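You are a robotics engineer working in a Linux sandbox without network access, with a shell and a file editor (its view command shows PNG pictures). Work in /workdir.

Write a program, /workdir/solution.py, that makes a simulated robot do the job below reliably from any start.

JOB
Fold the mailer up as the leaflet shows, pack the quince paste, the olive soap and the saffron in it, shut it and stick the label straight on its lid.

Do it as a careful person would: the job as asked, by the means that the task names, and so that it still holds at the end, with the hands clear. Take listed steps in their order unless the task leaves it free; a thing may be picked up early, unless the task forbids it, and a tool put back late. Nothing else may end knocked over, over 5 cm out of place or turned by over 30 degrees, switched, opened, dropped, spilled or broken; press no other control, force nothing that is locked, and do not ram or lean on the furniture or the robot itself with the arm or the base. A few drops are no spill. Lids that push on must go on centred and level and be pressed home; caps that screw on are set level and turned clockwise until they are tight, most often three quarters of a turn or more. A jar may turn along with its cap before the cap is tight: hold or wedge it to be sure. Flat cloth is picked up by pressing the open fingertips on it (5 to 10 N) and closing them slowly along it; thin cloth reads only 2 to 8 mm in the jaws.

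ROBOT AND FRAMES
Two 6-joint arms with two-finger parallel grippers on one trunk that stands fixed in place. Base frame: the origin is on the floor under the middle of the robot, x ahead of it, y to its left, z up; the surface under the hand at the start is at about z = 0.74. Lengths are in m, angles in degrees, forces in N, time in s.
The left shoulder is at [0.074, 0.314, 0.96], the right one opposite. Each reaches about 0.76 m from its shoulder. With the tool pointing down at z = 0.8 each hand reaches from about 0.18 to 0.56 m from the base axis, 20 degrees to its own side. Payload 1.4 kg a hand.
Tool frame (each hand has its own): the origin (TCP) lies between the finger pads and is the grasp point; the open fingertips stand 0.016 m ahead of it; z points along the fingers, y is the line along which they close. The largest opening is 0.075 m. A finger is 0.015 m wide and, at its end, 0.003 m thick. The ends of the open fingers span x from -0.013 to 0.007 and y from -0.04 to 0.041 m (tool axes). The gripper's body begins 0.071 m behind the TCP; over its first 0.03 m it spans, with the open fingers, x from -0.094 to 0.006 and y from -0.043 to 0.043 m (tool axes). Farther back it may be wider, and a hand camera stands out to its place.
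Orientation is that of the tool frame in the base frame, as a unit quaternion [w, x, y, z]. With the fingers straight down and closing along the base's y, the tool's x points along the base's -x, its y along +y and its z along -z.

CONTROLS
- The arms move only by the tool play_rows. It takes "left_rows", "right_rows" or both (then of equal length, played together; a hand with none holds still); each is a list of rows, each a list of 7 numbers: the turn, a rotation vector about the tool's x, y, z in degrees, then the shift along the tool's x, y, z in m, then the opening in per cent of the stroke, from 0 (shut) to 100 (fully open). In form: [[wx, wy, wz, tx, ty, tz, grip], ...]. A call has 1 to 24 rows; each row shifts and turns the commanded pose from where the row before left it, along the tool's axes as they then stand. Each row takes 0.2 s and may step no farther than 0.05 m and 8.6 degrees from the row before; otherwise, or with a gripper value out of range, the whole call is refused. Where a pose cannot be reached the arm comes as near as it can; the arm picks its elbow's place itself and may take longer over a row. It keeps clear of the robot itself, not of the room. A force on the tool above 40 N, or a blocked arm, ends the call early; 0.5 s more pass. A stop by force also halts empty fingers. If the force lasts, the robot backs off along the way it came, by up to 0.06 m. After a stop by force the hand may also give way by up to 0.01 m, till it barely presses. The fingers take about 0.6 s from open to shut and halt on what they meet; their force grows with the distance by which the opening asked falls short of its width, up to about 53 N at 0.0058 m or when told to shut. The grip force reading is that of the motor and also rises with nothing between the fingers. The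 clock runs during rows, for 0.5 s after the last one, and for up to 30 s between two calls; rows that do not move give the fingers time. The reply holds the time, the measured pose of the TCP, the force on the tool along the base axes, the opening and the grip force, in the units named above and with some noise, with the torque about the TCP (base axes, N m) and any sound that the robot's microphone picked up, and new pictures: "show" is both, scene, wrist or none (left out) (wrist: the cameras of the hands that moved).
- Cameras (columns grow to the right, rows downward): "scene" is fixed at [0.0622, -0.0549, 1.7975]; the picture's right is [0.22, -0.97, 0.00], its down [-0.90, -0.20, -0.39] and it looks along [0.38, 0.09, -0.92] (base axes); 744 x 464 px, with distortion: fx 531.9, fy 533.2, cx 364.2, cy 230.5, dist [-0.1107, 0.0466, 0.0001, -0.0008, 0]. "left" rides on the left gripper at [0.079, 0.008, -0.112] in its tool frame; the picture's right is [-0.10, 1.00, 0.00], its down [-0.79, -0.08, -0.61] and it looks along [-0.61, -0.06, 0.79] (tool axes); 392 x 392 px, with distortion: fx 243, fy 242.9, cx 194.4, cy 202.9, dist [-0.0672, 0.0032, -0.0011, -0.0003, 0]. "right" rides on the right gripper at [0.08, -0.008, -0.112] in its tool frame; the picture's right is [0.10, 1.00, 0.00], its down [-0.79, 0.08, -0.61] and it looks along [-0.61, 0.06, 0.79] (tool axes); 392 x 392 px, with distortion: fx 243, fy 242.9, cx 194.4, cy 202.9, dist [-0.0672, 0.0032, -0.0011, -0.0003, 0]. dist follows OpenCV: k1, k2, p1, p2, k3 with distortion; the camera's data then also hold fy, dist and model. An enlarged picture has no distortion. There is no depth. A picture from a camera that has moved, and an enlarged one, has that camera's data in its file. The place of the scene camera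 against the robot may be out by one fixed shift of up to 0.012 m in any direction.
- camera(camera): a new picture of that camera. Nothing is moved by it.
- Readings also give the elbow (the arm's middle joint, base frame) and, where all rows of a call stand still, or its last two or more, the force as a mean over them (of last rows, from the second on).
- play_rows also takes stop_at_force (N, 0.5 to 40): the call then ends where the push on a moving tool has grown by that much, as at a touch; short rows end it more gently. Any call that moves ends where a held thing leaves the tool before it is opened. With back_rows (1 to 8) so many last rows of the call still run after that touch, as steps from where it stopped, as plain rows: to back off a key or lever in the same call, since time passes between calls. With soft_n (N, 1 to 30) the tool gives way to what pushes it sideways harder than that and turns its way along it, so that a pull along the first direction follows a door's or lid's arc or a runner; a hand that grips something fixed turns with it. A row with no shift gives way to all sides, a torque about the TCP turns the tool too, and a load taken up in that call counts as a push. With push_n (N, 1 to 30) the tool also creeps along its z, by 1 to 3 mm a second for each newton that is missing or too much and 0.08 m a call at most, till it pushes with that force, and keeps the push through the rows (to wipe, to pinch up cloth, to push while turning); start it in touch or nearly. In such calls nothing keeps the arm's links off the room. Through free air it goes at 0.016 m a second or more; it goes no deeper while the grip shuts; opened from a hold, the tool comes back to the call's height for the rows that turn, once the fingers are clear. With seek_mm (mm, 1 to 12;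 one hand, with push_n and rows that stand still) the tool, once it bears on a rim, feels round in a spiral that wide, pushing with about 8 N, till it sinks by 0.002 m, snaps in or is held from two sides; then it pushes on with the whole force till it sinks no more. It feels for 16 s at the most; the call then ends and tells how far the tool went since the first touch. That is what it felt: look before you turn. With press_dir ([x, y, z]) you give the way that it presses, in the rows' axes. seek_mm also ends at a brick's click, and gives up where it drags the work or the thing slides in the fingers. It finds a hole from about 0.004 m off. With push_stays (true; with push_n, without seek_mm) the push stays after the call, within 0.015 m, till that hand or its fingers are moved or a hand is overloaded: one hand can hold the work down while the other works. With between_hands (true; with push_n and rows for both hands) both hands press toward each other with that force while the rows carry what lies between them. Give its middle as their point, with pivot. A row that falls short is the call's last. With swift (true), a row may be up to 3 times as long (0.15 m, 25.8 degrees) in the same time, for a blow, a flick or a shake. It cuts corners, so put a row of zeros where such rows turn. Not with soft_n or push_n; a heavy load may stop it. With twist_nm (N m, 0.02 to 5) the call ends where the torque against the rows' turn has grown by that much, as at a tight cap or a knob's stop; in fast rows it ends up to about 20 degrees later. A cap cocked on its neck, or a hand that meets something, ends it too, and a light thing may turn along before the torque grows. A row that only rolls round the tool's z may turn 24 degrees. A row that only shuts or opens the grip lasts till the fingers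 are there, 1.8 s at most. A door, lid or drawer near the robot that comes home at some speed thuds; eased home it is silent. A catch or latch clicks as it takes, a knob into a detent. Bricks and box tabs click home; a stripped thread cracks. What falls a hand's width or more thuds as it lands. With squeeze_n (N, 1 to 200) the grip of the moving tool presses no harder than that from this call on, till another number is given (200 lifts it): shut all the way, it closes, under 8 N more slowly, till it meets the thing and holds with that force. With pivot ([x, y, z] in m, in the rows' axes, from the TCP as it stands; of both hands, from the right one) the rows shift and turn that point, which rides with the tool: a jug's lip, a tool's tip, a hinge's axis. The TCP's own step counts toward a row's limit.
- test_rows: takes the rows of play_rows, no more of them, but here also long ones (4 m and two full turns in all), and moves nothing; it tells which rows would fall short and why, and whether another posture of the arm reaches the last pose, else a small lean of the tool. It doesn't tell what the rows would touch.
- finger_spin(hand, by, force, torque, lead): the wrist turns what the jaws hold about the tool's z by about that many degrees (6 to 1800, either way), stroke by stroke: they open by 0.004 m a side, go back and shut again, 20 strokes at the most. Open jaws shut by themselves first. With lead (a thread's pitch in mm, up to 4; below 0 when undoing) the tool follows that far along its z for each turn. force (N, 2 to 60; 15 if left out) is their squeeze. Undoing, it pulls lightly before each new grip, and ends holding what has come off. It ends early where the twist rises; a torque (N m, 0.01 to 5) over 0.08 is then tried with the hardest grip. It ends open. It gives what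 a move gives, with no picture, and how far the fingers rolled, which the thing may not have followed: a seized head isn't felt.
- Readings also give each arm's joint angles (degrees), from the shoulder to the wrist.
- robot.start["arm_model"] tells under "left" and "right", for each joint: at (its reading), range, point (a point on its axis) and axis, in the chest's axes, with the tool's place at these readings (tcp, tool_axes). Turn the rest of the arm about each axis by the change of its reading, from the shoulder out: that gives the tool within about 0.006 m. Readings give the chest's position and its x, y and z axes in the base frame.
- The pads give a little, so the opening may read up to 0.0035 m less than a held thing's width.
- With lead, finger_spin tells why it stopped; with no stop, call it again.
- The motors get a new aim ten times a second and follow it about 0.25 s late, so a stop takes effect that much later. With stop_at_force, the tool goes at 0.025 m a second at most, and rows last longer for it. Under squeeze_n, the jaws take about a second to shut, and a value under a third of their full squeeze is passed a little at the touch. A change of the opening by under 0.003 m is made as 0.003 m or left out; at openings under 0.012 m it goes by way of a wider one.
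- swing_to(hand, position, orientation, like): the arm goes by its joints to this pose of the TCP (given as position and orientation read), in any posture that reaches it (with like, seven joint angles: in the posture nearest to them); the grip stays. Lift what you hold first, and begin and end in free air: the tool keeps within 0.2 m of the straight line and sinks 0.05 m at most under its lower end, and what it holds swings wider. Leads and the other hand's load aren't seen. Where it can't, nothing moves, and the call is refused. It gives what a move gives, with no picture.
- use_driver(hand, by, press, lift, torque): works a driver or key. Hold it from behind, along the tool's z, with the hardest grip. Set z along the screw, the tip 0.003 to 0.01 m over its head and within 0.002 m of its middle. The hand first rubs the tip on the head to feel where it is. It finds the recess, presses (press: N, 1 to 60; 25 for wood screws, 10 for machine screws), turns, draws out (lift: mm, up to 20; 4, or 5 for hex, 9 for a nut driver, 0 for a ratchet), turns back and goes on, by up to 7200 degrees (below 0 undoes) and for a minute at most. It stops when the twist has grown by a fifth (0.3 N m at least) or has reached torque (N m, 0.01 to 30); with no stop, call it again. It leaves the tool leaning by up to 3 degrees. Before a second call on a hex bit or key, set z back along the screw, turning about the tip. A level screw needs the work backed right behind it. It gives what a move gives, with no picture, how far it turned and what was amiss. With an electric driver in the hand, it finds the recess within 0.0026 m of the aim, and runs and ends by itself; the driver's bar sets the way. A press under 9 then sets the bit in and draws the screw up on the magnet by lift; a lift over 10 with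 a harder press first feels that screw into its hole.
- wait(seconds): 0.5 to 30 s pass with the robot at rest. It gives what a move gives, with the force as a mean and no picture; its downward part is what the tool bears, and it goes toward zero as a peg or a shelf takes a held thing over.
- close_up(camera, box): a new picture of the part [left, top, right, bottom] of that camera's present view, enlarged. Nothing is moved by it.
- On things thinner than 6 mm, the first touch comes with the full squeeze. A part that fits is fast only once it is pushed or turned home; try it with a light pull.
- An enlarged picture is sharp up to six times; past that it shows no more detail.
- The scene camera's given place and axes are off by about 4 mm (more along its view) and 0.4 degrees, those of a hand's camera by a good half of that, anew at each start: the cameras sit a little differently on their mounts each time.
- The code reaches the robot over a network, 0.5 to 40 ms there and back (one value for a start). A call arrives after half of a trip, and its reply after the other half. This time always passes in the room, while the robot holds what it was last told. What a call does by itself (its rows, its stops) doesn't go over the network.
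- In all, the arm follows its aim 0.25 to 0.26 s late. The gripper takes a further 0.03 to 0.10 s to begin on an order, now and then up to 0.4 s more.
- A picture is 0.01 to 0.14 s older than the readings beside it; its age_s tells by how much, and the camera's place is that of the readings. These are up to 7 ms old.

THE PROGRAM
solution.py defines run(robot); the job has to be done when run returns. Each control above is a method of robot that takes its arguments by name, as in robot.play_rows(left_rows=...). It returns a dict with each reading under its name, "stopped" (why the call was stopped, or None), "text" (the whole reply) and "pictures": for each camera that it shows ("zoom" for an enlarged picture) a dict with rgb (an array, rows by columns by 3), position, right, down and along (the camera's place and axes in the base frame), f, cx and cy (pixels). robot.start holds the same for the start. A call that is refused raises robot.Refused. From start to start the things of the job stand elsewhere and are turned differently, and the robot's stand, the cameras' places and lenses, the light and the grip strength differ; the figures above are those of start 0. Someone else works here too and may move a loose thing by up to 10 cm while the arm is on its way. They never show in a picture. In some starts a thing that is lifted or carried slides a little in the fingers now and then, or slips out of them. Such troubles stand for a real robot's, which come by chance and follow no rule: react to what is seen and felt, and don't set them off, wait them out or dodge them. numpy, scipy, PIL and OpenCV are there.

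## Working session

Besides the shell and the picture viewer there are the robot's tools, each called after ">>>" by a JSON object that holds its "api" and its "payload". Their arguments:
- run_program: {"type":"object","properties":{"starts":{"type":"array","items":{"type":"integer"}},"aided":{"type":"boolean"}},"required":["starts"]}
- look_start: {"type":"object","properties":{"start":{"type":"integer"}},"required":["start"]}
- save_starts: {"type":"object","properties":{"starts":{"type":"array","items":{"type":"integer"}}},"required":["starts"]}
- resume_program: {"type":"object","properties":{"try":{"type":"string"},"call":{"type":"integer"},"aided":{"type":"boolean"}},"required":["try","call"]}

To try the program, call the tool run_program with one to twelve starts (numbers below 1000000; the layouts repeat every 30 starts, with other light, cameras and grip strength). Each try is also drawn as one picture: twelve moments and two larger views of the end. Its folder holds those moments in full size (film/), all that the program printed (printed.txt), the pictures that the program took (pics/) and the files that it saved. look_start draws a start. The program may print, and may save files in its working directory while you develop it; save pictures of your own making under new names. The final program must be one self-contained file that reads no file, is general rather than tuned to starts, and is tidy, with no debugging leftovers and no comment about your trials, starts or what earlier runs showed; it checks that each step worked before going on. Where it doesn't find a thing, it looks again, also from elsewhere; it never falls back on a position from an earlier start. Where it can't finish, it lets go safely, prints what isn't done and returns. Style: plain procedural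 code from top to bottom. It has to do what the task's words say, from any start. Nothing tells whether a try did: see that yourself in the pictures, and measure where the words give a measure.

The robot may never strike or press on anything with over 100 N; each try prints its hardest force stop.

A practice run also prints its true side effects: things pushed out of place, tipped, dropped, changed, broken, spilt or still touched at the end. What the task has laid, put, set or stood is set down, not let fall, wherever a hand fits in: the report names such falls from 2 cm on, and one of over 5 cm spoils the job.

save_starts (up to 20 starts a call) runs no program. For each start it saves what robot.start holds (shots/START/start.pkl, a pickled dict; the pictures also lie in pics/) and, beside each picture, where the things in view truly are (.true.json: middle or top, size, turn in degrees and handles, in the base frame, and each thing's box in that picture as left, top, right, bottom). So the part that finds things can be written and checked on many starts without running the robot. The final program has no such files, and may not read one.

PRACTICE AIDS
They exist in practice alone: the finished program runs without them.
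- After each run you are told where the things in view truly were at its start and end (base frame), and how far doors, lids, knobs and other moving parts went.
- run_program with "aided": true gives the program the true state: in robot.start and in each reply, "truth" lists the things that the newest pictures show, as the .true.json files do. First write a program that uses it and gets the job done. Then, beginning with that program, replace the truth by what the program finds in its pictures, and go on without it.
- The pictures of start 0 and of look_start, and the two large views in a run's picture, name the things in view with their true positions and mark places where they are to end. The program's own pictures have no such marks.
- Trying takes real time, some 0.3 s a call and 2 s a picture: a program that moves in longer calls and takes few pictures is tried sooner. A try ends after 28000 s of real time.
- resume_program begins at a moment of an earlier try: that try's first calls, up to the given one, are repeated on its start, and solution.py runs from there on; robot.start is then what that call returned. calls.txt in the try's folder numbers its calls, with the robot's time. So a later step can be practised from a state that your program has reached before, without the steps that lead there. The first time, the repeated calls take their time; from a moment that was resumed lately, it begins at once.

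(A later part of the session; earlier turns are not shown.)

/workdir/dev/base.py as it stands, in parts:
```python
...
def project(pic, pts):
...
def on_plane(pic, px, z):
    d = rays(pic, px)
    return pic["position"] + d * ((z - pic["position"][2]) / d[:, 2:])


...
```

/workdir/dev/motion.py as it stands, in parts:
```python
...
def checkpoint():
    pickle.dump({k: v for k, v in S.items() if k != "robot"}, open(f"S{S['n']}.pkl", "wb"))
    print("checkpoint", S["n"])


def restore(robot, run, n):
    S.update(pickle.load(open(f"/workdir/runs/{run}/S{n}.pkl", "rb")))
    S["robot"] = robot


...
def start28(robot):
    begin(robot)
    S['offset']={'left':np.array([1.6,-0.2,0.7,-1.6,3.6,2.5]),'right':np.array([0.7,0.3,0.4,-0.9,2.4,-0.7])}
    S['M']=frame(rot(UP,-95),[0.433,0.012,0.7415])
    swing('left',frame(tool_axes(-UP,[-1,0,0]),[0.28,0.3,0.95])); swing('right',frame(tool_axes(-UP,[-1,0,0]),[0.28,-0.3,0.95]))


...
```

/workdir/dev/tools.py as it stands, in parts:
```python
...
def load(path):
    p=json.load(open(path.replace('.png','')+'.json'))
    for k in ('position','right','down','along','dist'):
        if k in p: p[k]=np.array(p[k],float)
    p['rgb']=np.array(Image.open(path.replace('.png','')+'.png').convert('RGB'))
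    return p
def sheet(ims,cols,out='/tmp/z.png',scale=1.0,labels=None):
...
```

>>> {"api": "run_program", "payload": {"starts": [28], "aided": true}}

```text
start 28: the program ran to its end; ended at 96 s after 37 calls; force stops 0; side effects: parcel is still touched; picture: runs/016_start28/film.png
truly, at the start (base frame, m): mailer middle [0.433, 0.012, 0.741], turned -95.0 degrees; quince paste middle [0.449, 0.293, 0.749], turned 173.0 degrees; mailer inside top [0.437, 0.012, 0.743], turned -95.0 degrees; olive soap middle [0.544, 0.355, 0.749], turned -106.0 degrees; saffron middle [0.357, -0.366, 0.748], turned -146.0 degrees; label middle [0.524, -0.251, 0.815], turned -105.0 degrees; mailer left front ear middle [0.358, 0.133, 0.741], turned to -0.0 degrees (shut 90.0, open 0.0); mailer front wall middle [0.347, 0.02, 0.741], turned to 0.0 degrees (shut 90.0, open 0.0); mailer left outer wall middle [0.444, 0.138, 0.741], turned to -0.0 degrees (shut 90.0, open 0.0); mailer right front ear middle [0.338, -0.094, 0.741], turned to -0.0 degrees (shut 90.0, open 0.0); mailer left wall top middle [0.447, 0.174, 0.741], turned to 0.0 degrees (shut 90.0, open 0.0); mailer left inner wall middle [0.45, 0.209, 0.741], turned to 0.0 degrees (shut 90.0, open 0.0); mailer right outer wall middle [0.422, -0.113, 0.741], turned to -0.0 degrees (shut 90.0, open 0.0); mailer right wall top middle [0.418, -0.149, 0.741], turned to 0.0 degrees (shut 90.0, open 0.0); mailer left back ear middle [0.527, 0.118, 0.741], turned to 0.0 degrees (shut 90.0, open 0.0); mailer right inner wall middle [0.415, -0.184, 0.741], turned to 0.0 degrees (shut 90.0, open 0.0)
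truly, at the end (base frame, m): mailer middle [0.444, 0.017, 0.741], turned -88.0 degrees; quince paste middle [0.449, 0.293, 0.749], turned 173.0 degrees; mailer inside top [0.448, 0.018, 0.743], turned -88.0 degrees; olive soap middle [0.544, 0.355, 0.749], turned -106.0 degrees; saffron middle [0.357, -0.366, 0.748], turned -146.0 degrees; label middle [0.524, -0.251, 0.815], turned -105.0 degrees; mailer front wall middle [0.358, 0.014, 0.747], turned to 9.8 degrees (shut 90.0, open 0.0); mailer left front ear middle [0.355, 0.127, 0.747], turned to 0.0 degrees (shut 90.0, open 0.0); mailer left outer wall middle [0.439, 0.143, 0.742], turned to 0.1 degrees (shut 90.0, open 0.0); mailer right front ear middle [0.364, -0.1, 0.747], turned to 0.0 degrees (shut 90.0, open 0.0); mailer left wall top middle [0.437, 0.179, 0.742], turned to -0.0 degrees (shut 90.0, open 0.0); mailer left back ear middle [0.524, 0.135, 0.742], turned to 0.0 degrees (shut 90.0, open 0.0); mailer left inner wall middle [0.436, 0.214, 0.742], turned to -0.0 degrees (shut 90.0, open 0.0); mailer back wall middle [0.531, 0.021, 0.742], turned to -0.0 degrees (shut 90.0, open 0.0); mailer right outer wall middle [0.449, -0.108, 0.742], turned to -0.0 degrees (shut 90.0, open 0.0); mailer right wall top middle [0.451, -0.144, 0.742], turned to -0.0 degrees (shut 90.0, open 0.0)
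truly, parts that move: mailer left front ear turns from 90 (shut) to 0 (open) degrees: -0 at the start, -0 to -0 on the way, 0 at the end; mailer front wall turns from 90 (shut) to 0 (open) degrees: 0 at the start, 0 to 33.6 on the way, 9.8 at the end; mailer left outer wall turns from 90 (shut) to 0 (open) degrees: -0 at the start, -0 to 0.1 on the way, 0.1 at the end; mailer right front ear turns from 90 (shut) to 0 (open) degrees: -0 at the start, -0 to -0 on the way, 0 at the end; mailer left wall top turns from 90 (shut) to 0 (open) degrees: 0 at the start, 0 to 0 on the way, -0 at the end; mailer left inner wall turns from 90 (shut) to 0 (open) degrees: 0 at the start, 0 to 0 on the way, -0 at the end; mailer right outer wall turns from 90 (shut) to 0 (open) degrees: -0 at the start, -0 to 0.1 on the way, -0 at the end; mailer right wall top turns from 90 (shut) to 0 (open) degrees: 0 at the start, 0 to 0 on the way, -0 at the end
6 down |r p[57, -88, -4] e[2, -3, 0] F[0, 1, 23] |M [433, 12, 741] -95 t0 
[-0.01, 0.53, 0.16]
7 squeeze |r p[57, -89, -4] e[2, -4, 0] F[1, -1, 23] |M [431, 12, 742] -95 t0 
0.0686 9.4
8 roll 10 |r p[58, -87, 1] e[4, -2, -1] F[1, -3, 21] |M [431, 12, 741] -95 t0 front:9
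0.0683 7.4 [-0.18, -1.06, -0.05] [ 40.  41. 102.  32.  74. -43.] [-1. 10. -0.]
9 roll 20 |r p[58, -85, 7] e[3, -1, -1] F[0, -3, 21] |M [431, 12, 741] -95 t0 front:20
0.0663 11.8 [-0.24, -0.91, 0.0] [ 37.  47.  89.  46.  68. -46.] [-0. 20.  0.]
10 roll 30 |r p[58, -81, 12] e[3, 2, -2] F[1, -5, 21] |M [431, 12, 741] -95 t0 front:31
0.0655 8.0 [-0.19, -0.84, 0.06] [ 34.  56.  76.  60.  61. -50.] [ 1. 29.  0.]
11 roll 38 |r p[58, -74, 9] e[3, 6, -9] F[2, -3, 19] |M [432, 12, 742] -95 t0 front:12
0.0452 0.3 [-0.11, -0.35, 0.0] [ 31.  65.  61.  73.  57. -54.] [ 2. 37.  0.]
14 open |M [432, 12, 742] -95 t0 front:12
15 up |M [432, 12, 742] -95 t0 front:12
18 hold |l p[-61, -40, -2] e[-1, 0, -3] F[-1, 1, 12] |M [432, 12, 742] -95 t0 front:12
SHORT 19 ["row 9 (row 9: the arm would meet the robot's body; short by 0.004 m and 0.0 degrees)"]
19 under |r p[52, -136, 0] e[0, 0, 0] F[-2, 0, 2] |M [432, 12, 741] -95 t0 front:12
checkpoint 19
20 fold 45 |r p[56, -103, 17] e[6, -11, -11] F[1, -2, -3] |M [438, 15, 741] -91 t0 front:23
21 released |r p[53, -131, 7] e[3, -1, -3] F[-3, 1, -2] |M [439, 15, 741] -91 t0 front:14
23 fold 70 |r p[56, -88, 26] e[6, -14, -16] F[1, -2, -4] |M [444, 17, 742] -88 t0 front:34
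24 released |r p[51, -131, 8] e[1, -1, -2] F[-2, 2, -3] |M [444, 17, 741] -88 t0 front:15
26 fold 90 |r p[49, -58, 44] e[-1, 0, -2] F[3, -2, 1] |M [444, 17, 741] -88 t0 front:15
27 released |r p[50, -130, 9] e[0, 0, -1] F[-1, 1, -1] |M [444, 17, 741] -88 t0 front:11
28 waited |M [444, 17, 741] -88 t0 front:11
30 fold 110 |r p[51, -41, 42] e[1, 0, -3] F[2, -1, 2] |M [444, 17, 741] -88 t0 front:11
31 released |r p[52, -131, 8] e[2, -1, -2] F[-2, 2, -4] |M [444, 17, 741] -88 t0 front:10
33 fold 130 |r p[51, -26, 34] e[1, -1, -3] F[3, -2, 1] |M [444, 17, 741] -88 t0 front:10
35 released |r p[52, -131, 8] e[2, -1, -2] F[-1, 1, -1] |M [444, 17, 741] -88 t0 front:10
```

```bash
cd /workdir
cat > /tmp/f.py <<'E'
import sys,pickle,json; sys.path.insert(0,'/workdir/dev')
from model import *; from tools import *
ims=[]
for i in range(30):
    st=pickle.load(open(f'/workdir/shots/{i}/start.pkl','rb')); p=st['pictures']['scene']
    X,Y=np.meshgrid(np.arange(0.95,0.0,-0.004),np.arange(0.75,-0.65,-0.004),indexing='ij')
    uv=project(p,np.stack([X,Y,0*X+0.74],-1)).astype(np.float32)
    im=cv2.remap(p['rgb'],uv[...,0],uv[...,1],cv2.INTER_LINEAR)
    for x in (0.2,0.4,0.6,0.8): cv2.line(im,(0,int((0.95-x)/0.004)),(12,int((0.95-x)/0.004)),(0,255,255),1)
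    cv2.drawMarker(im,(int(0.75/0.004),int((0.95-0.4)/0.004)),(0,0,255),0,8)
    ims.append(im)
sheet(ims,5,labels=list(range(30)))
st=pickle.load(open(f'/workdir/shots/0/start.pkl','rb')); p=st['pictures']['scene']
for z in (0.85,0.88,0.91): print(on_plane(p,[[110,327],[575,440]],z).round(3))
st=pickle.load(open(f'/workdir/shots/2/start.pkl','rb')); p=st['pictures']['scene']
for z in (0.85,0.88,0.91): print(on_plane(p,[[230,462],[595,355],[565,255]],z).round(3))
E
python3 /tmp/f.py
```

```text
[[ 0.162  0.448  0.85 ]
 [ 0.156 -0.403  0.85 ]]
[[ 0.159  0.432  0.88 ]
 [ 0.153 -0.391  0.88 ]]
[[ 0.155  0.416  0.91 ]
 [ 0.15  -0.38   0.91 ]]
[[-0.07   0.43   0.85 ]
 [-0.086 -0.445  0.85 ]
 [ 0.157 -0.454  0.85 ]]
[[-0.061  0.418  0.88 ]
 [-0.077 -0.431  0.88 ]
 [ 0.159 -0.439  0.88 ]]
[[-0.052  0.406  0.91 ]
 [-0.067 -0.416  0.91 ]
 [ 0.16  -0.424  0.91 ]]
```

View /tmp/z.png

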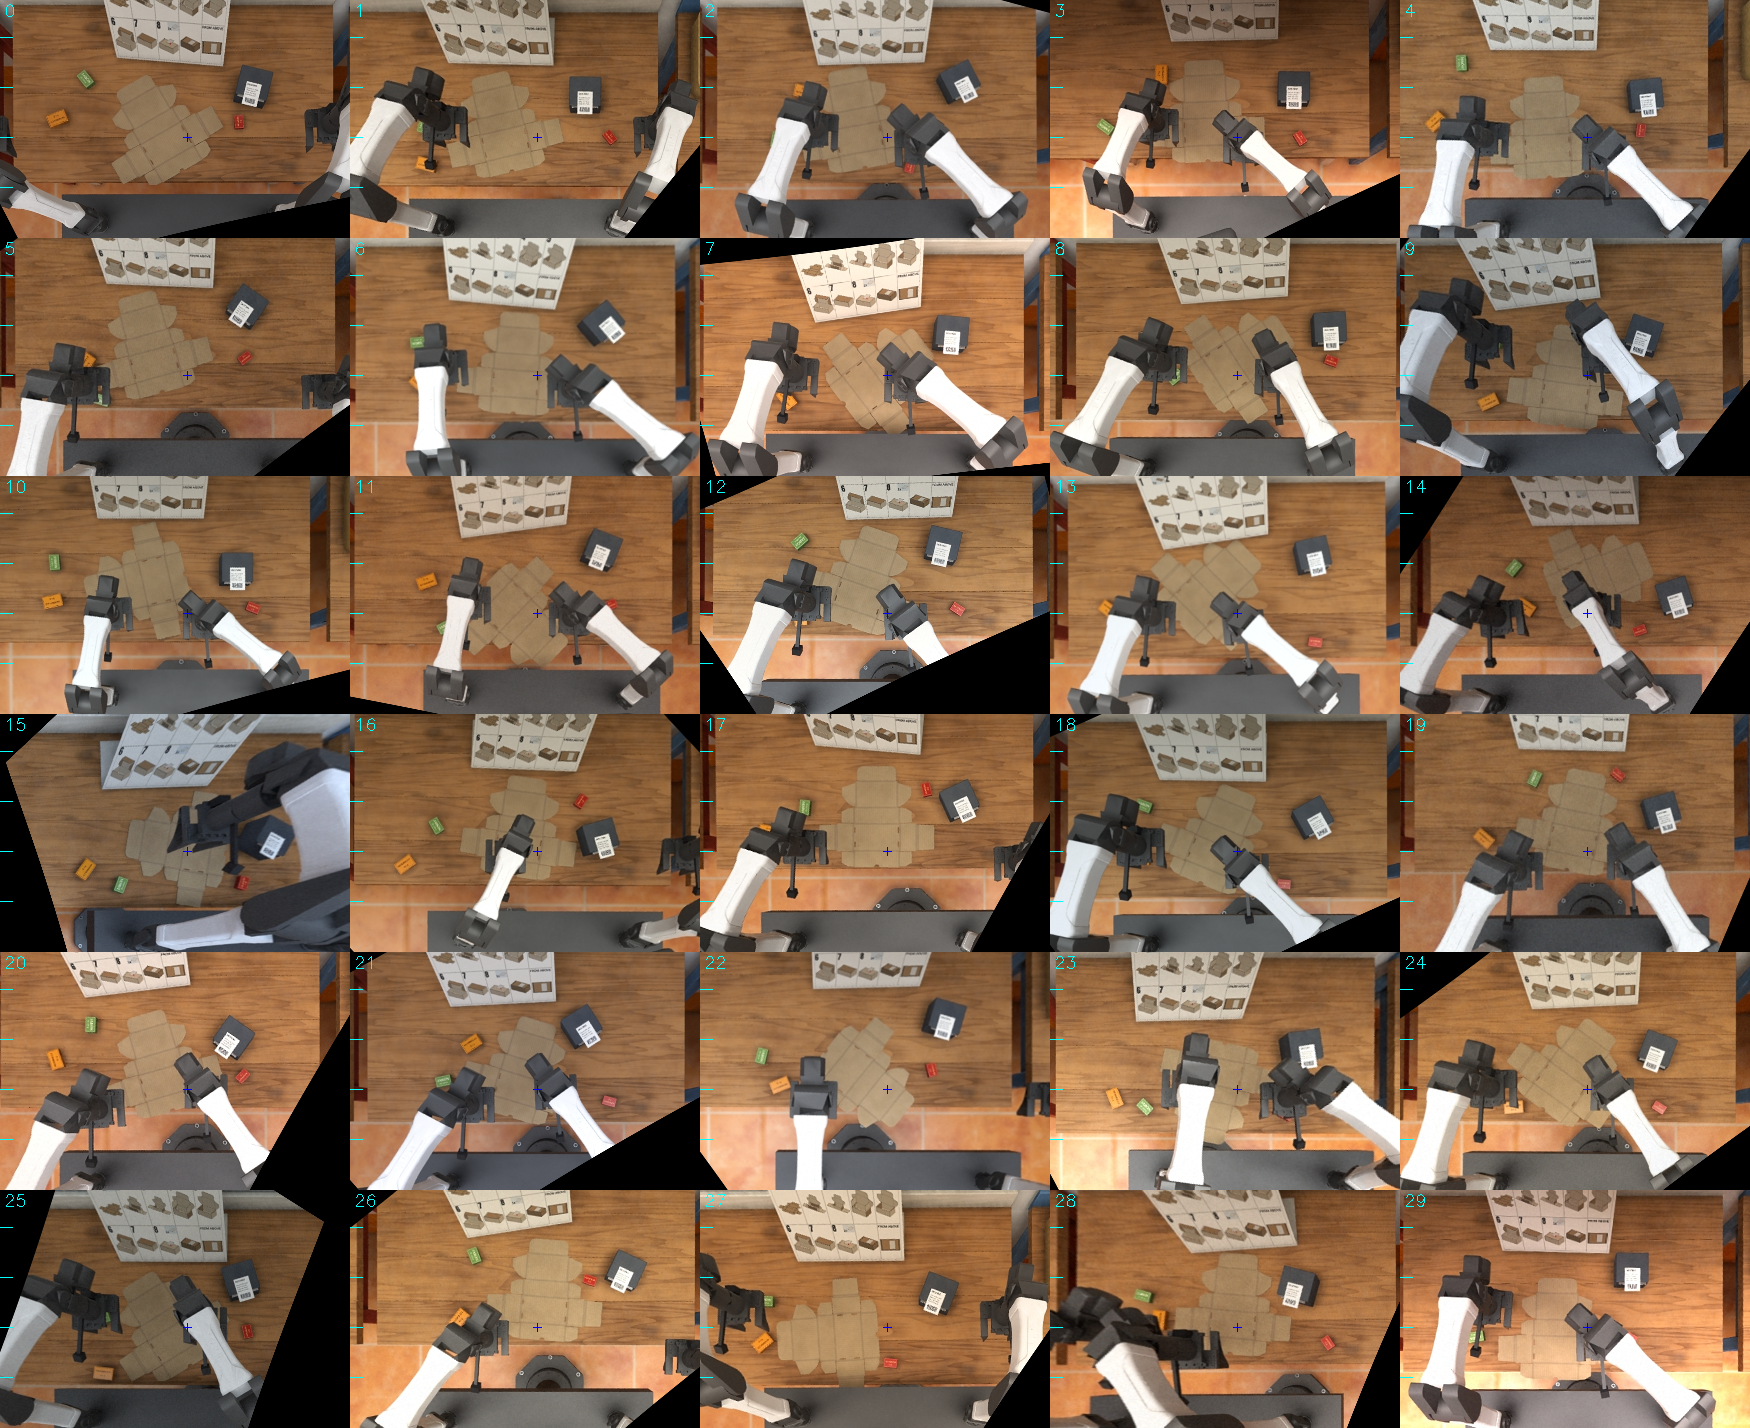

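```bash
cd /workdir && ls && cat dev/base.py dev/model.py
```

```text
dev
pics
runs
shots
solution.py
start0
import numpy as np
import cv2
from scipy.spatial.transform import Rotation, Slerp

TABLE = 0.74
HANDS = ("left", "right")
UP = np.array([0.0, 0.0, 1.0])
S = {}


def unit(v):
    v = np.asarray(v, float)
    return v / np.linalg.norm(v)


def rot(axis, deg):
    return Rotation.from_rotvec(unit(axis) * np.radians(deg)).as_matrix()


def rotvec(R):
    return np.degrees(Rotation.from_matrix(R).as_rotvec())


def frame(R, p):
    T = np.eye(4)
    T[:3, :3] = R
    T[:3, 3] = p
    return T


def apply(T, pts):
    return np.asarray(pts, float) @ T[:3, :3].T + T[:3, 3]


def read_pose(reply, hand):
    w, x, y, z = reply[hand + "_orientation"]
    return frame(Rotation.from_quat([x, y, z, w]).as_matrix(), reply[hand + "_position"])


def project(pic, pts):
    d = np.asarray(pts, float) - pic["position"]
    z = np.maximum(d @ pic["along"], 1e-3)
    x, y = d @ pic["right"] / z, d @ pic["down"] / z
    if "dist" in pic:
        k1, k2, p1, p2, k3 = pic["dist"]
        r2 = np.minimum(x * x + y * y, 2.5)
        k = 1 + r2 * (k1 + r2 * (k2 + r2 * k3))
        x, y = (x * k + 2 * p1 * x * y + p2 * (r2 + 2 * x * x), y * k + p1 * (r2 + 2 * y * y) + 2 * p2 * x * y)
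    return np.stack([pic["cx"] + pic["f"] * x, pic["cy"] + pic.get("fy", pic["f"]) * y], -1)


def rays(pic, px):
    px = np.asarray(px, float).reshape(-1, 2)
    K = np.array([[pic["f"], 0, pic["cx"]], [0, pic.get("fy", pic["f"]), pic["cy"]], [0, 0, 1]])
    n = cv2.undistortPoints(px[:, None], K, np.asarray(pic.get("dist", np.zeros(5)), float))[:, 0]
    return n[:, :1] * pic["right"] + n[:, 1:] * pic["down"] + pic["along"]


def on_plane(pic, px, z):
    d = rays(pic, px)
    return pic["position"] + d * ((z - pic["position"][2]) / d[:, 2:])


JOINTS = [0, 1, 3, 4, 5, 6]


def arm_setup(start):
    S["arm"] = {}
    for hand in HANDS:
        m = start["arm_model"][hand]
        chest = np.array(start["chest position"])
        S["arm"][hand] = dict(
            at=np.array(m["at"])[JOINTS], range=np.array(m["range"])[JOINTS],
            point=np.array(m["point"])[JOINTS] + chest, axis=np.array([unit(m["axis"][j]) for j in JOINTS]),
            tool=frame(Rotation.from_matrix(np.array(m["tool_axes"]).T).as_matrix(), np.array(m["tcp"]) + chest))


def chain(hand, q):
    """Tool pose, joint points and joint axes at the joint angles q."""
    m = S["arm"][hand]
    turns = Rotation.from_rotvec(m["axis"] * np.radians(q - m["at"])[:, None]).as_matrix()
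    T, points, axes = np.eye(4), [], []
    for R, p, a in zip(turns, m["point"], m["axis"]):
        points.append(T[:3, :3] @ p + T[:3, 3])
        axes.append(T[:3, :3] @ a)
        T = T @ frame(R, p - R @ p)
    return T @ m["tool"], np.array(points), np.array(axes)


def solve_joints(hand, T, q, steps=30):
    """Joint angles near q for the pose T, and how far they miss it (m)."""
    lo, hi = S["arm"][hand]["range"].T
    q = np.array(q, float)
    for _ in range(steps):
        now, points, axes = chain(hand, q)
        e = np.r_[T[:3, 3] - now[:3, 3], 0.15 * np.radians(rotvec(T[:3, :3] @ now[:3, :3].T))]
        if np.linalg.norm(e) < 1e-4:
            break
        J = np.vstack([np.cross(axes, now[:3, 3] - points).T, 0.15 * axes.T])
        dq = np.degrees(J.T @ np.linalg.solve(J @ J.T + 1e-4 * np.eye(6), e))
        q = np.clip(q + dq * min(1, 25 / np.abs(dq).max()), lo, hi)
    return q, np.linalg.norm(e)


def tool_axes(point, side):
    """Tool axes with the fingers along `point` and the camera's side towards `side`."""
    z = unit(point)
    x = unit(np.asarray(side, float) - z * (z @ side))
    return np.column_stack([x, np.cross(z, x), z])
from base import *

CARD = 0.003


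def mailer_panels():
    """name: (parent, point on the crease, crease axis, outline in the flat blank's frame)."""
    def both(half):
        return half + [(-x, y) for x, y in half[::-1]]
    panels = {
        "base": (None, None, None, both([(.0932, -.054), (.0932, .054)])),
        "front": ("base", (0, -.054), (-1, 0), both([(.004, -.1085), (.009, -.1122), (.0107, -.1183), (.09, -.1183), (.09, -.054)])),
        "back": ("base", (0, .054), (1, 0), both([(.09, .054), (.09, .119)])),
        "lid": ("back", (0, .119), (1, 0), both([(.0824, .119), (.0824, .2237)])),
        "tuck": ("lid", (0, .2237), (1, 0), both([(.0772, .2237), (.0772, .2605), (.074, .2716), (.0658, .2795), (.0547, .2826)])),
    }
    ear = [(.09, .0575), (.135, .0575), (.139, .0614), (.139, .1013), (.1144, .1155), (.09, .117)]
    wing = [(.0824, .1215), (.0946, .1234), (.107, .13), (.119, .141), (.129, .153), (.1377, .1657), (.1377, .1973), (.0824, .2167)]
    for s, side in ((1, "R"), (-1, "L")):
        for name, parent, x, outline in (
                ("fear", "front", .0897, [(x, -y) for x, y in ear[::-1]]), ("bear", "back", .0897, ear), ("wing", "lid", .082, wing),
                ("outer", "base", .0932, [(.0932, -.054), (.0985, -.0555), (.158, -.0555), (.158, .0555), (.0985, .0555), (.0932, .054)]),
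                ("top", "outer" + side, .1582, [(.158, -.0515), (.1652, -.0512), (.1652, .0512), (.158, .0515)]),
                ("inner", "top" + side, .1652, [(.1652, -.0512), (.227, -.048), (.227, .048), (.1652, .0512)])):
            panels[name + side] = (parent, (s * x, 0), (0, -s), [(s * x, y) for x, y in outline[::s]])
    return panels


PANELS = mailer_panels()


def panel_frames(M, angles):
    """Where each panel's flat-blank frame lies when the creases stand at these angles."""
    out = {"base": M}
    for name, (parent, point, axis, _) in PANELS.items():
        if parent:
            R, p = rot([*axis, 0], angles.get(name, 0.0)), np.array([*point, 0.0])
            out[name] = out[parent] @ frame(R, p - R @ p)
    return out


def flat_outline(step=0.005):
    """Points on the cut edge of the flat blank, with their outward normals."""
    polys = [np.array(p[3]) for p in PANELS.values()]
    slots = [np.array([(.084, .017), (.084, .04), (.0887, .04), (.0887, .017)])[::sx * sy] * (sx, sy) for sx in (1, -1) for sy in (1, -1)]
    pts, normals = [], []
    for poly in polys:
        for a, b in zip(poly, np.roll(poly, -1, 0)):
            n = max(1, round(np.linalg.norm(b - a) / step))
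            out = unit([b[1] - a[1], a[0] - b[0]])
            for t in (np.arange(n) + 0.5) / n:
                p = a + t * (b - a)
                if all(cv2.pointPolygonTest(q.astype(np.float32), tuple(p + d * out), False) < 0 for q in polys for d in (0.001, 0.005)):
                    pts.append([*p, CARD / 2])
                    normals.append([*out, 0])
    return np.array(pts), np.array(normals)
```

```bash
cd /workdir && cat dev/motion.py dev/tools.py && cat solution.py
```

```text
from model import *
import pickle, os

TIP = frame(np.eye(3), [0.0, 0.0, 0.016])
LAG = np.array([0.25, 1.0, 0.55, 0.6, 0.5, 0.45])
STIFF = np.radians([80.0, 80.0, 80.0, 10.0, 10.0, 10.0])
SAG = np.array([0.0, 0.14, 0.08, 0.0, 0.0, 0.0])


def begin(robot):
    S["robot"], S["reply"] = robot, robot.start
    arm_setup(robot.start)
    S["cmd"] = {h: read_pose(robot.start, h) for h in HANDS}
    S["offset"] = {h: np.zeros(6) for h in HANDS}
    S["aim"] = {h: joints(h) for h in HANDS}
    S["way"] = {h: np.zeros(6) for h in HANDS}
    S["push"] = {h: np.zeros(3) for h in HANDS}
    S["bent"] = {h: np.zeros(6) for h in HANDS}
    S["grip"] = {h: 100.0 for h in HANDS}
    S["scene"] = {k: v for k, v in robot.start["pictures"]["scene"].items()}
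    S["n"] = 0


def checkpoint():
    pickle.dump({k: v for k, v in S.items() if k != "robot"}, open(f"S{S['n']}.pkl", "wb"))
    print("checkpoint", S["n"])


def restore(robot, run, n):
    S.update(pickle.load(open(f"/workdir/runs/{run}/S{n}.pkl", "rb")))
    S["robot"] = robot


def call(name, **kw):
    r = getattr(S["robot"], name)(**kw)
    S["n"] += 1
    if "left_position" in r:
        S["reply"] = r
    if r.get("stopped"):
        print("call", S["n"], "stopped:", r["stopped"])
    if "truth" in r:
        S["truth"] = r["truth"]
    for k in r:
        if "sound" in k or "heard" in k:
            print("call", S["n"], k, r[k])
    return r


def joints(hand):
    return np.array(S["reply"][hand + "_joint angles"])[JOINTS] + S["offset"][hand]


def tip_at(hand, q):
    return chain(hand, q)[0] @ TIP


def pose(hand):
    return tip_at(hand, joints(hand))


def aimed(hand):
    return tip_at(hand, S["aim"][hand])


def tip_joints(hand, T, like):
    return solve_joints(hand, T @ np.linalg.inv(TIP), like, 60)


def between(a, b, n):
    w = Rotation.from_matrix(a[:3, :3].T @ b[:3, :3]).as_rotvec()
    return [frame(a[:3, :3] @ Rotation.from_rotvec(w * t).as_matrix(), a[:3, 3] + t * (b[:3, 3] - a[:3, 3]))
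            for t in np.arange(1, n + 1) / n]


def steps_between(a, b, step, turn):
    return int(np.ceil(max(np.linalg.norm(b[:3, 3] - a[:3, 3]) / step, np.linalg.norm(rotvec(a[:3, :3].T @ b[:3, :3])) / turn, 1e-6)))


def straight(hand, goals, step=0.01, turn=5.0):
    q, T, path = S["aim"][hand], aimed(hand), []
    for goal in goals:
        for P in between(T, goal, steps_between(T, goal, step, turn)):
            q, miss = tip_joints(hand, P, q)
            if miss > 1e-3 or q[2] < 22:
                raise ValueError(("UNREACHABLE", hand, round(miss, 4), q.round()))
            path.append(q)
        T = goal
    return path


def by_joints(hand, q1, step=0.03, turn=6.5):
    q0, n = S["aim"][hand], 1
    while True:
        path = [q0 + (q1 - q0) * t for t in np.arange(n + 1) / n]
        poses = [tip_at(hand, q) for q in path]
        if all(steps_between(a, b, step, turn) == 1 for a, b in zip(poses, poses[1:])):
            return path[1:]
        n += 1


def bend(hand, q, force):
    T, points, axes = chain(hand, q)
    return np.cross(axes, apply(T @ TIP, S.get('contact', {}).get(hand, [0, 0, 0])) - points) @ force / STIFF


def play(paths, grip=None, hold=0, push=None, **kw):
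    before = dict(S["push"])
    for h, f in (push or {}).items():
        paths.setdefault(h, [S["aim"][h]] * 3)
        S["push"][h] = S["M"][:3, :3] @ f
    for h, g in (grip or {}).items():
        paths.setdefault(h, [S["aim"][h]])
        S["grip"][h] = g
    n = max(len(p) for p in paths.values()) + hold
    for i in range(0, n, 24):
        rows = {}
        for h, p in paths.items():
            rows[h + "_rows"] = []
            for k in range(i, min(i + 24, n)):
                q = p[min(k, len(p) - 1)]
                bent = bend(h, q, before[h] + (S["push"][h] - before[h]) * min(1, (k + 1) / len(p)))
                dq = q + bent - S["aim"][h] - S["bent"][h]
                S["bent"][h] = bent
                S["way"][h] = np.clip(S["way"][h] + dq / 0.15, -1, 1)
                T = chain(h, q + bent - S["offset"][h] - SAG + LAG * S["way"][h])[0]
                d = np.linalg.inv(S["cmd"][h]) @ T
                w, t = rotvec(d[:3, :3]), d[:3, 3]
                w, t = w * min(1, 8.5 / (np.linalg.norm(w) + 1e-9)), t * min(1, 0.049 / (np.linalg.norm(t) + 1e-9))
                rows[h + "_rows"].append([*map(float, w), *map(float, t), float(S["grip"][h])])
                S["cmd"][h] = S["cmd"][h] @ frame(Rotation.from_rotvec(np.radians(w)).as_matrix(), t)
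                S["aim"][h] = q
        r = call("play_rows", **rows, **kw)
        if r["stopped"] or "out of reach" in r["text"]:
            if not r["stopped"]: print("SHORT", S["n"], [v for k, v in r.items() if "out of reach" in k])
            for h in paths:
                S["cmd"][h], S["aim"][h], S["push"][h], S["bent"][h] = read_pose(r, h), joints(h), np.zeros(3), np.zeros(6)
            break
    return r


def move(left=None, right=None, step=0.01, turn=5.0, **kw):
    return play({h: straight(h, g if isinstance(g, list) else [g], step, turn) for h, g in (("left", left), ("right", right)) if g is not None}, **kw)


def travel(left=None, right=None, **kw):
    paths = {}
    for h, T in (("left", left), ("right", right)):
        if T is not None:
            q, miss = best_joints(h, T)
            if miss > 1e-3: raise ValueError(("UNREACHABLE travel", h, miss, q.round()))
            paths[h] = by_joints(h, q)
    return play(paths, **kw)


def best_joints(h, T):
    out = []
    for roll in (0, -80, 80):
        out.append(tip_joints(h, T, np.array([30, 40, 85, 30, 90, roll])))
        if out[-1][1] < 1e-3:
            break
    return min(out, key=lambda o: o[1])


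def swing(hand, T):
    q, _ = best_joints(hand, T)
    C = chain(hand, q - S["offset"][hand])[0]
    x, y, z, w = Rotation.from_matrix(C[:3, :3]).as_quat()
    r = call("swing_to", hand=hand, position=[float(v) for v in C[:3, 3]], orientation=[w, x, y, z], like=[float(v) for v in np.insert(q, 2, 0)])
    S["cmd"][hand], S["aim"][hand] = C, q
    return r


SHORT = {"front wall": "front", "back wall": "back", "lid": "lid", "tuck flap": "tuck"}
for s_, n_ in (("L", "left"), ("R", "right")):
    for a_, b_ in (("front ear", "fear"), ("back ear", "bear"), ("lid wing", "wing"), ("outer wall", "outer"), ("wall top", "top"), ("inner wall", "inner")):
        SHORT[n_ + " " + a_] = b_ + s_


def true_state():
    ang, M = {}, None
    for t in S.get("truth", []):
        if "now" in t and t["name"][7:] in SHORT:
            ang[SHORT[t["name"][7:]]] = t["now"]
        if t["name"] == "mailer":
            M = t
    return M, ang


def report(tag, *hands):
    r = S["reply"]
    s = f"{S['n']} {tag}"
    for h in hands:
        T, A = pose(h), aimed(h)
        Mi = np.linalg.inv(S.get("M", np.eye(4)))
        s += f" |{h[0]} p{np.round(apply(Mi, T[:3, 3]) * 1000).astype(int).tolist()} e{np.round(Mi[:3, :3] @ (T[:3, 3] - A[:3, 3]) * 1000).astype(int).tolist()} F{np.round(Mi[:3, :3] @ r[h + '_ft_force']).astype(int).tolist()}"
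    M, ang = true_state()
    if M: s += f" |M {[round(v * 1000) for v in M['centre']]} {M['yaw']:.0f} t{M['tilt']}"
    print(s, " ".join(f"{k}:{v:.0f}" for k, v in sorted(ang.items()) if abs(v) > 1.5))


def look(camera):
    return call("camera", camera=camera)["pictures"][camera]


def zoom(centre, size):
    pic = S["scene"]
    u, v = project(pic, centre)
    h = size / 2 * pic["f"] / ((np.asarray(centre) - pic["position"]) @ pic["along"])
    return call("close_up", camera="scene", box=[float(x) for x in (max(u - 1.6 * h, 0), max(v - h, 0), min(u + 1.6 * h, 744), min(v + h, 464))])["pictures"]["zoom"]


def at(p, point, side):
    """Tip pose in the mailer's frame (z = 0 is the card's mid-plane)."""
    return S["M"] @ frame(tool_axes(point, side), p)


def sync():
    m, _ = true_state()
    if m: S["M"] = frame(rot(UP, m["yaw"]), [m["centre"][0], m["centre"][1], 0.7415])


def finger(T, y=0.0, x=0.0):
    """Tip pose that puts the point (x, y) of the fingers' end at T."""
    return T @ frame(np.eye(3), [-x, -y, 0])


def start28(robot):
    begin(robot)
    S['offset']={'left':np.array([1.6,-0.2,0.7,-1.6,3.6,2.5]),'right':np.array([0.7,0.3,0.4,-0.9,2.4,-0.7])}
    S['M']=frame(rot(UP,-95),[0.433,0.012,0.7415])
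    swing('left',frame(tool_axes(-UP,[-1,0,0]),[0.28,0.3,0.95])); swing('right',frame(tool_axes(-UP,[-1,0,0]),[0.28,-0.3,0.95]))


def about(T, point, axis, deg):
    R = rot(S['M'][:3, :3] @ axis, deg)
    p = apply(S['M'], point)
    return frame(R, p - R @ p) @ T
import json, numpy as np, cv2
from PIL import Image
def load(path):
    p=json.load(open(path.replace('.png','')+'.json'))
    for k in ('position','right','down','along','dist'):
        if k in p: p[k]=np.array(p[k],float)
    p['rgb']=np.array(Image.open(path.replace('.png','')+'.png').convert('RGB'))
    return p
def sheet(ims,cols,out='/tmp/z.png',scale=1.0,labels=None):
    ims=[np.array(Image.open(i).convert('RGB')) if isinstance(i,str) else i for i in ims]
    if scale!=1: ims=[cv2.resize(i,None,fx=scale,fy=scale,interpolation=cv2.INTER_AREA if scale<1 else cv2.INTER_CUBIC) for i in ims]
    h=max(i.shape[0] for i in ims); w=max(i.shape[1] for i in ims)
    rows=-(-len(ims)//cols)
    W=np.zeros((h*rows,w*cols,3),np.uint8)
    for j,i in enumerate(ims):
        if i.ndim==2: i=np.dstack([i]*3)
        y,x=(j//cols)*h,(j%cols)*w
        W[y:y+i.shape[0],x:x+i.shape[1]]=i
        if labels: cv2.putText(W,str(labels[j]),(x+4,y+16),0,0.55,(0,255,255),2 if w>500 else 1)
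    Image.fromarray(W).save(out)
import sys
sys.path.insert(0,'/workdir/dev')
from motion import *
def run(robot):
    start28(robot)
    # right front ear first, then the front wall
    hold=lambda z: at([-0.06,-0.04,z],[0.8,0.0,-1],[0,-1,0])
    g=lambda z: finger(at([0.05,-0.085,z],[-0.3,0.04,-1],[1,0,0]),x=-0.005)
    travel(right=g(0.04)); zoom(S['M'][:3,3],0.3)
    move(right=g(-0.003)); move(push={'right':[0,0,-20]}); report('down','right'); print(S['reply']['right_ft_torque'])
    r=move(grip={'right':0},squeeze_n=12,hold=2); report('squeeze','right'); print(r['right_opening'],r['right_grasp_force'])
    S['contact']={'right':[-0.005,np.sign(g(0)[:3,1]@S['M'][:3,1])*0.036,0]}
    for a in (10,20,30,38):
        r=move(right=about(g(-0.003),[0,-0.05,0],[-1,0,0],a)); report(f'roll {a}','right'); print(r['right_opening'],r['right_grasp_force'],r['right_ft_torque'],joints('right').round(),rotvec(pose('right')[:3,:3]@g(0)[:3,:3].T).round())
    zoom(S['M'][:3,3],0.3); look('right')
    move(grip={'right':100},push={'right':[0,0,0]}); report('open'); S['contact']={}
    T=aimed('right').copy(); T[2,3]+=0.02; move(right=[T,g(0.08)]); report('up'); sync()
    assert true_state()[1]['front']>4
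    sc=lambda y,z,t=0: at([0.05,y,z],[0,np.sin(np.radians(t)),-np.cos(np.radians(t))],[1,0,0])
    travel(left=hold(0.08),right=sc(-0.135,0.08,30),grip={'left':0,'right':0}); move(left=hold(0.001)); move(push={'left':[0,0,-10]}); report('hold','left')
    move(right=[sc(-0.135,-0.002,40),sc(-0.11,-0.002,40)]); report('under','right')
    checkpoint()
    for a in (45,70,90,110,130):
        pts=[]
        for b in range(25,a+1,5):
            c,s=np.cos(np.radians(b)),np.sin(np.radians(b))
            pts.append(sc(-0.054-0.05*c-0.004*s,0.05*s-0.004*c-0.004,40))
        move(right=pts); report(f'fold {a}','right')
        move(right=pts[::-1]+[sc(-0.13,0.01,40)]); report('released','right')
        if a in (90,): call('wait',seconds=20); report('waited')
        move(right=sc(-0.11,0.002,40))
    zoom(S['M'][:3,3],0.3)
```

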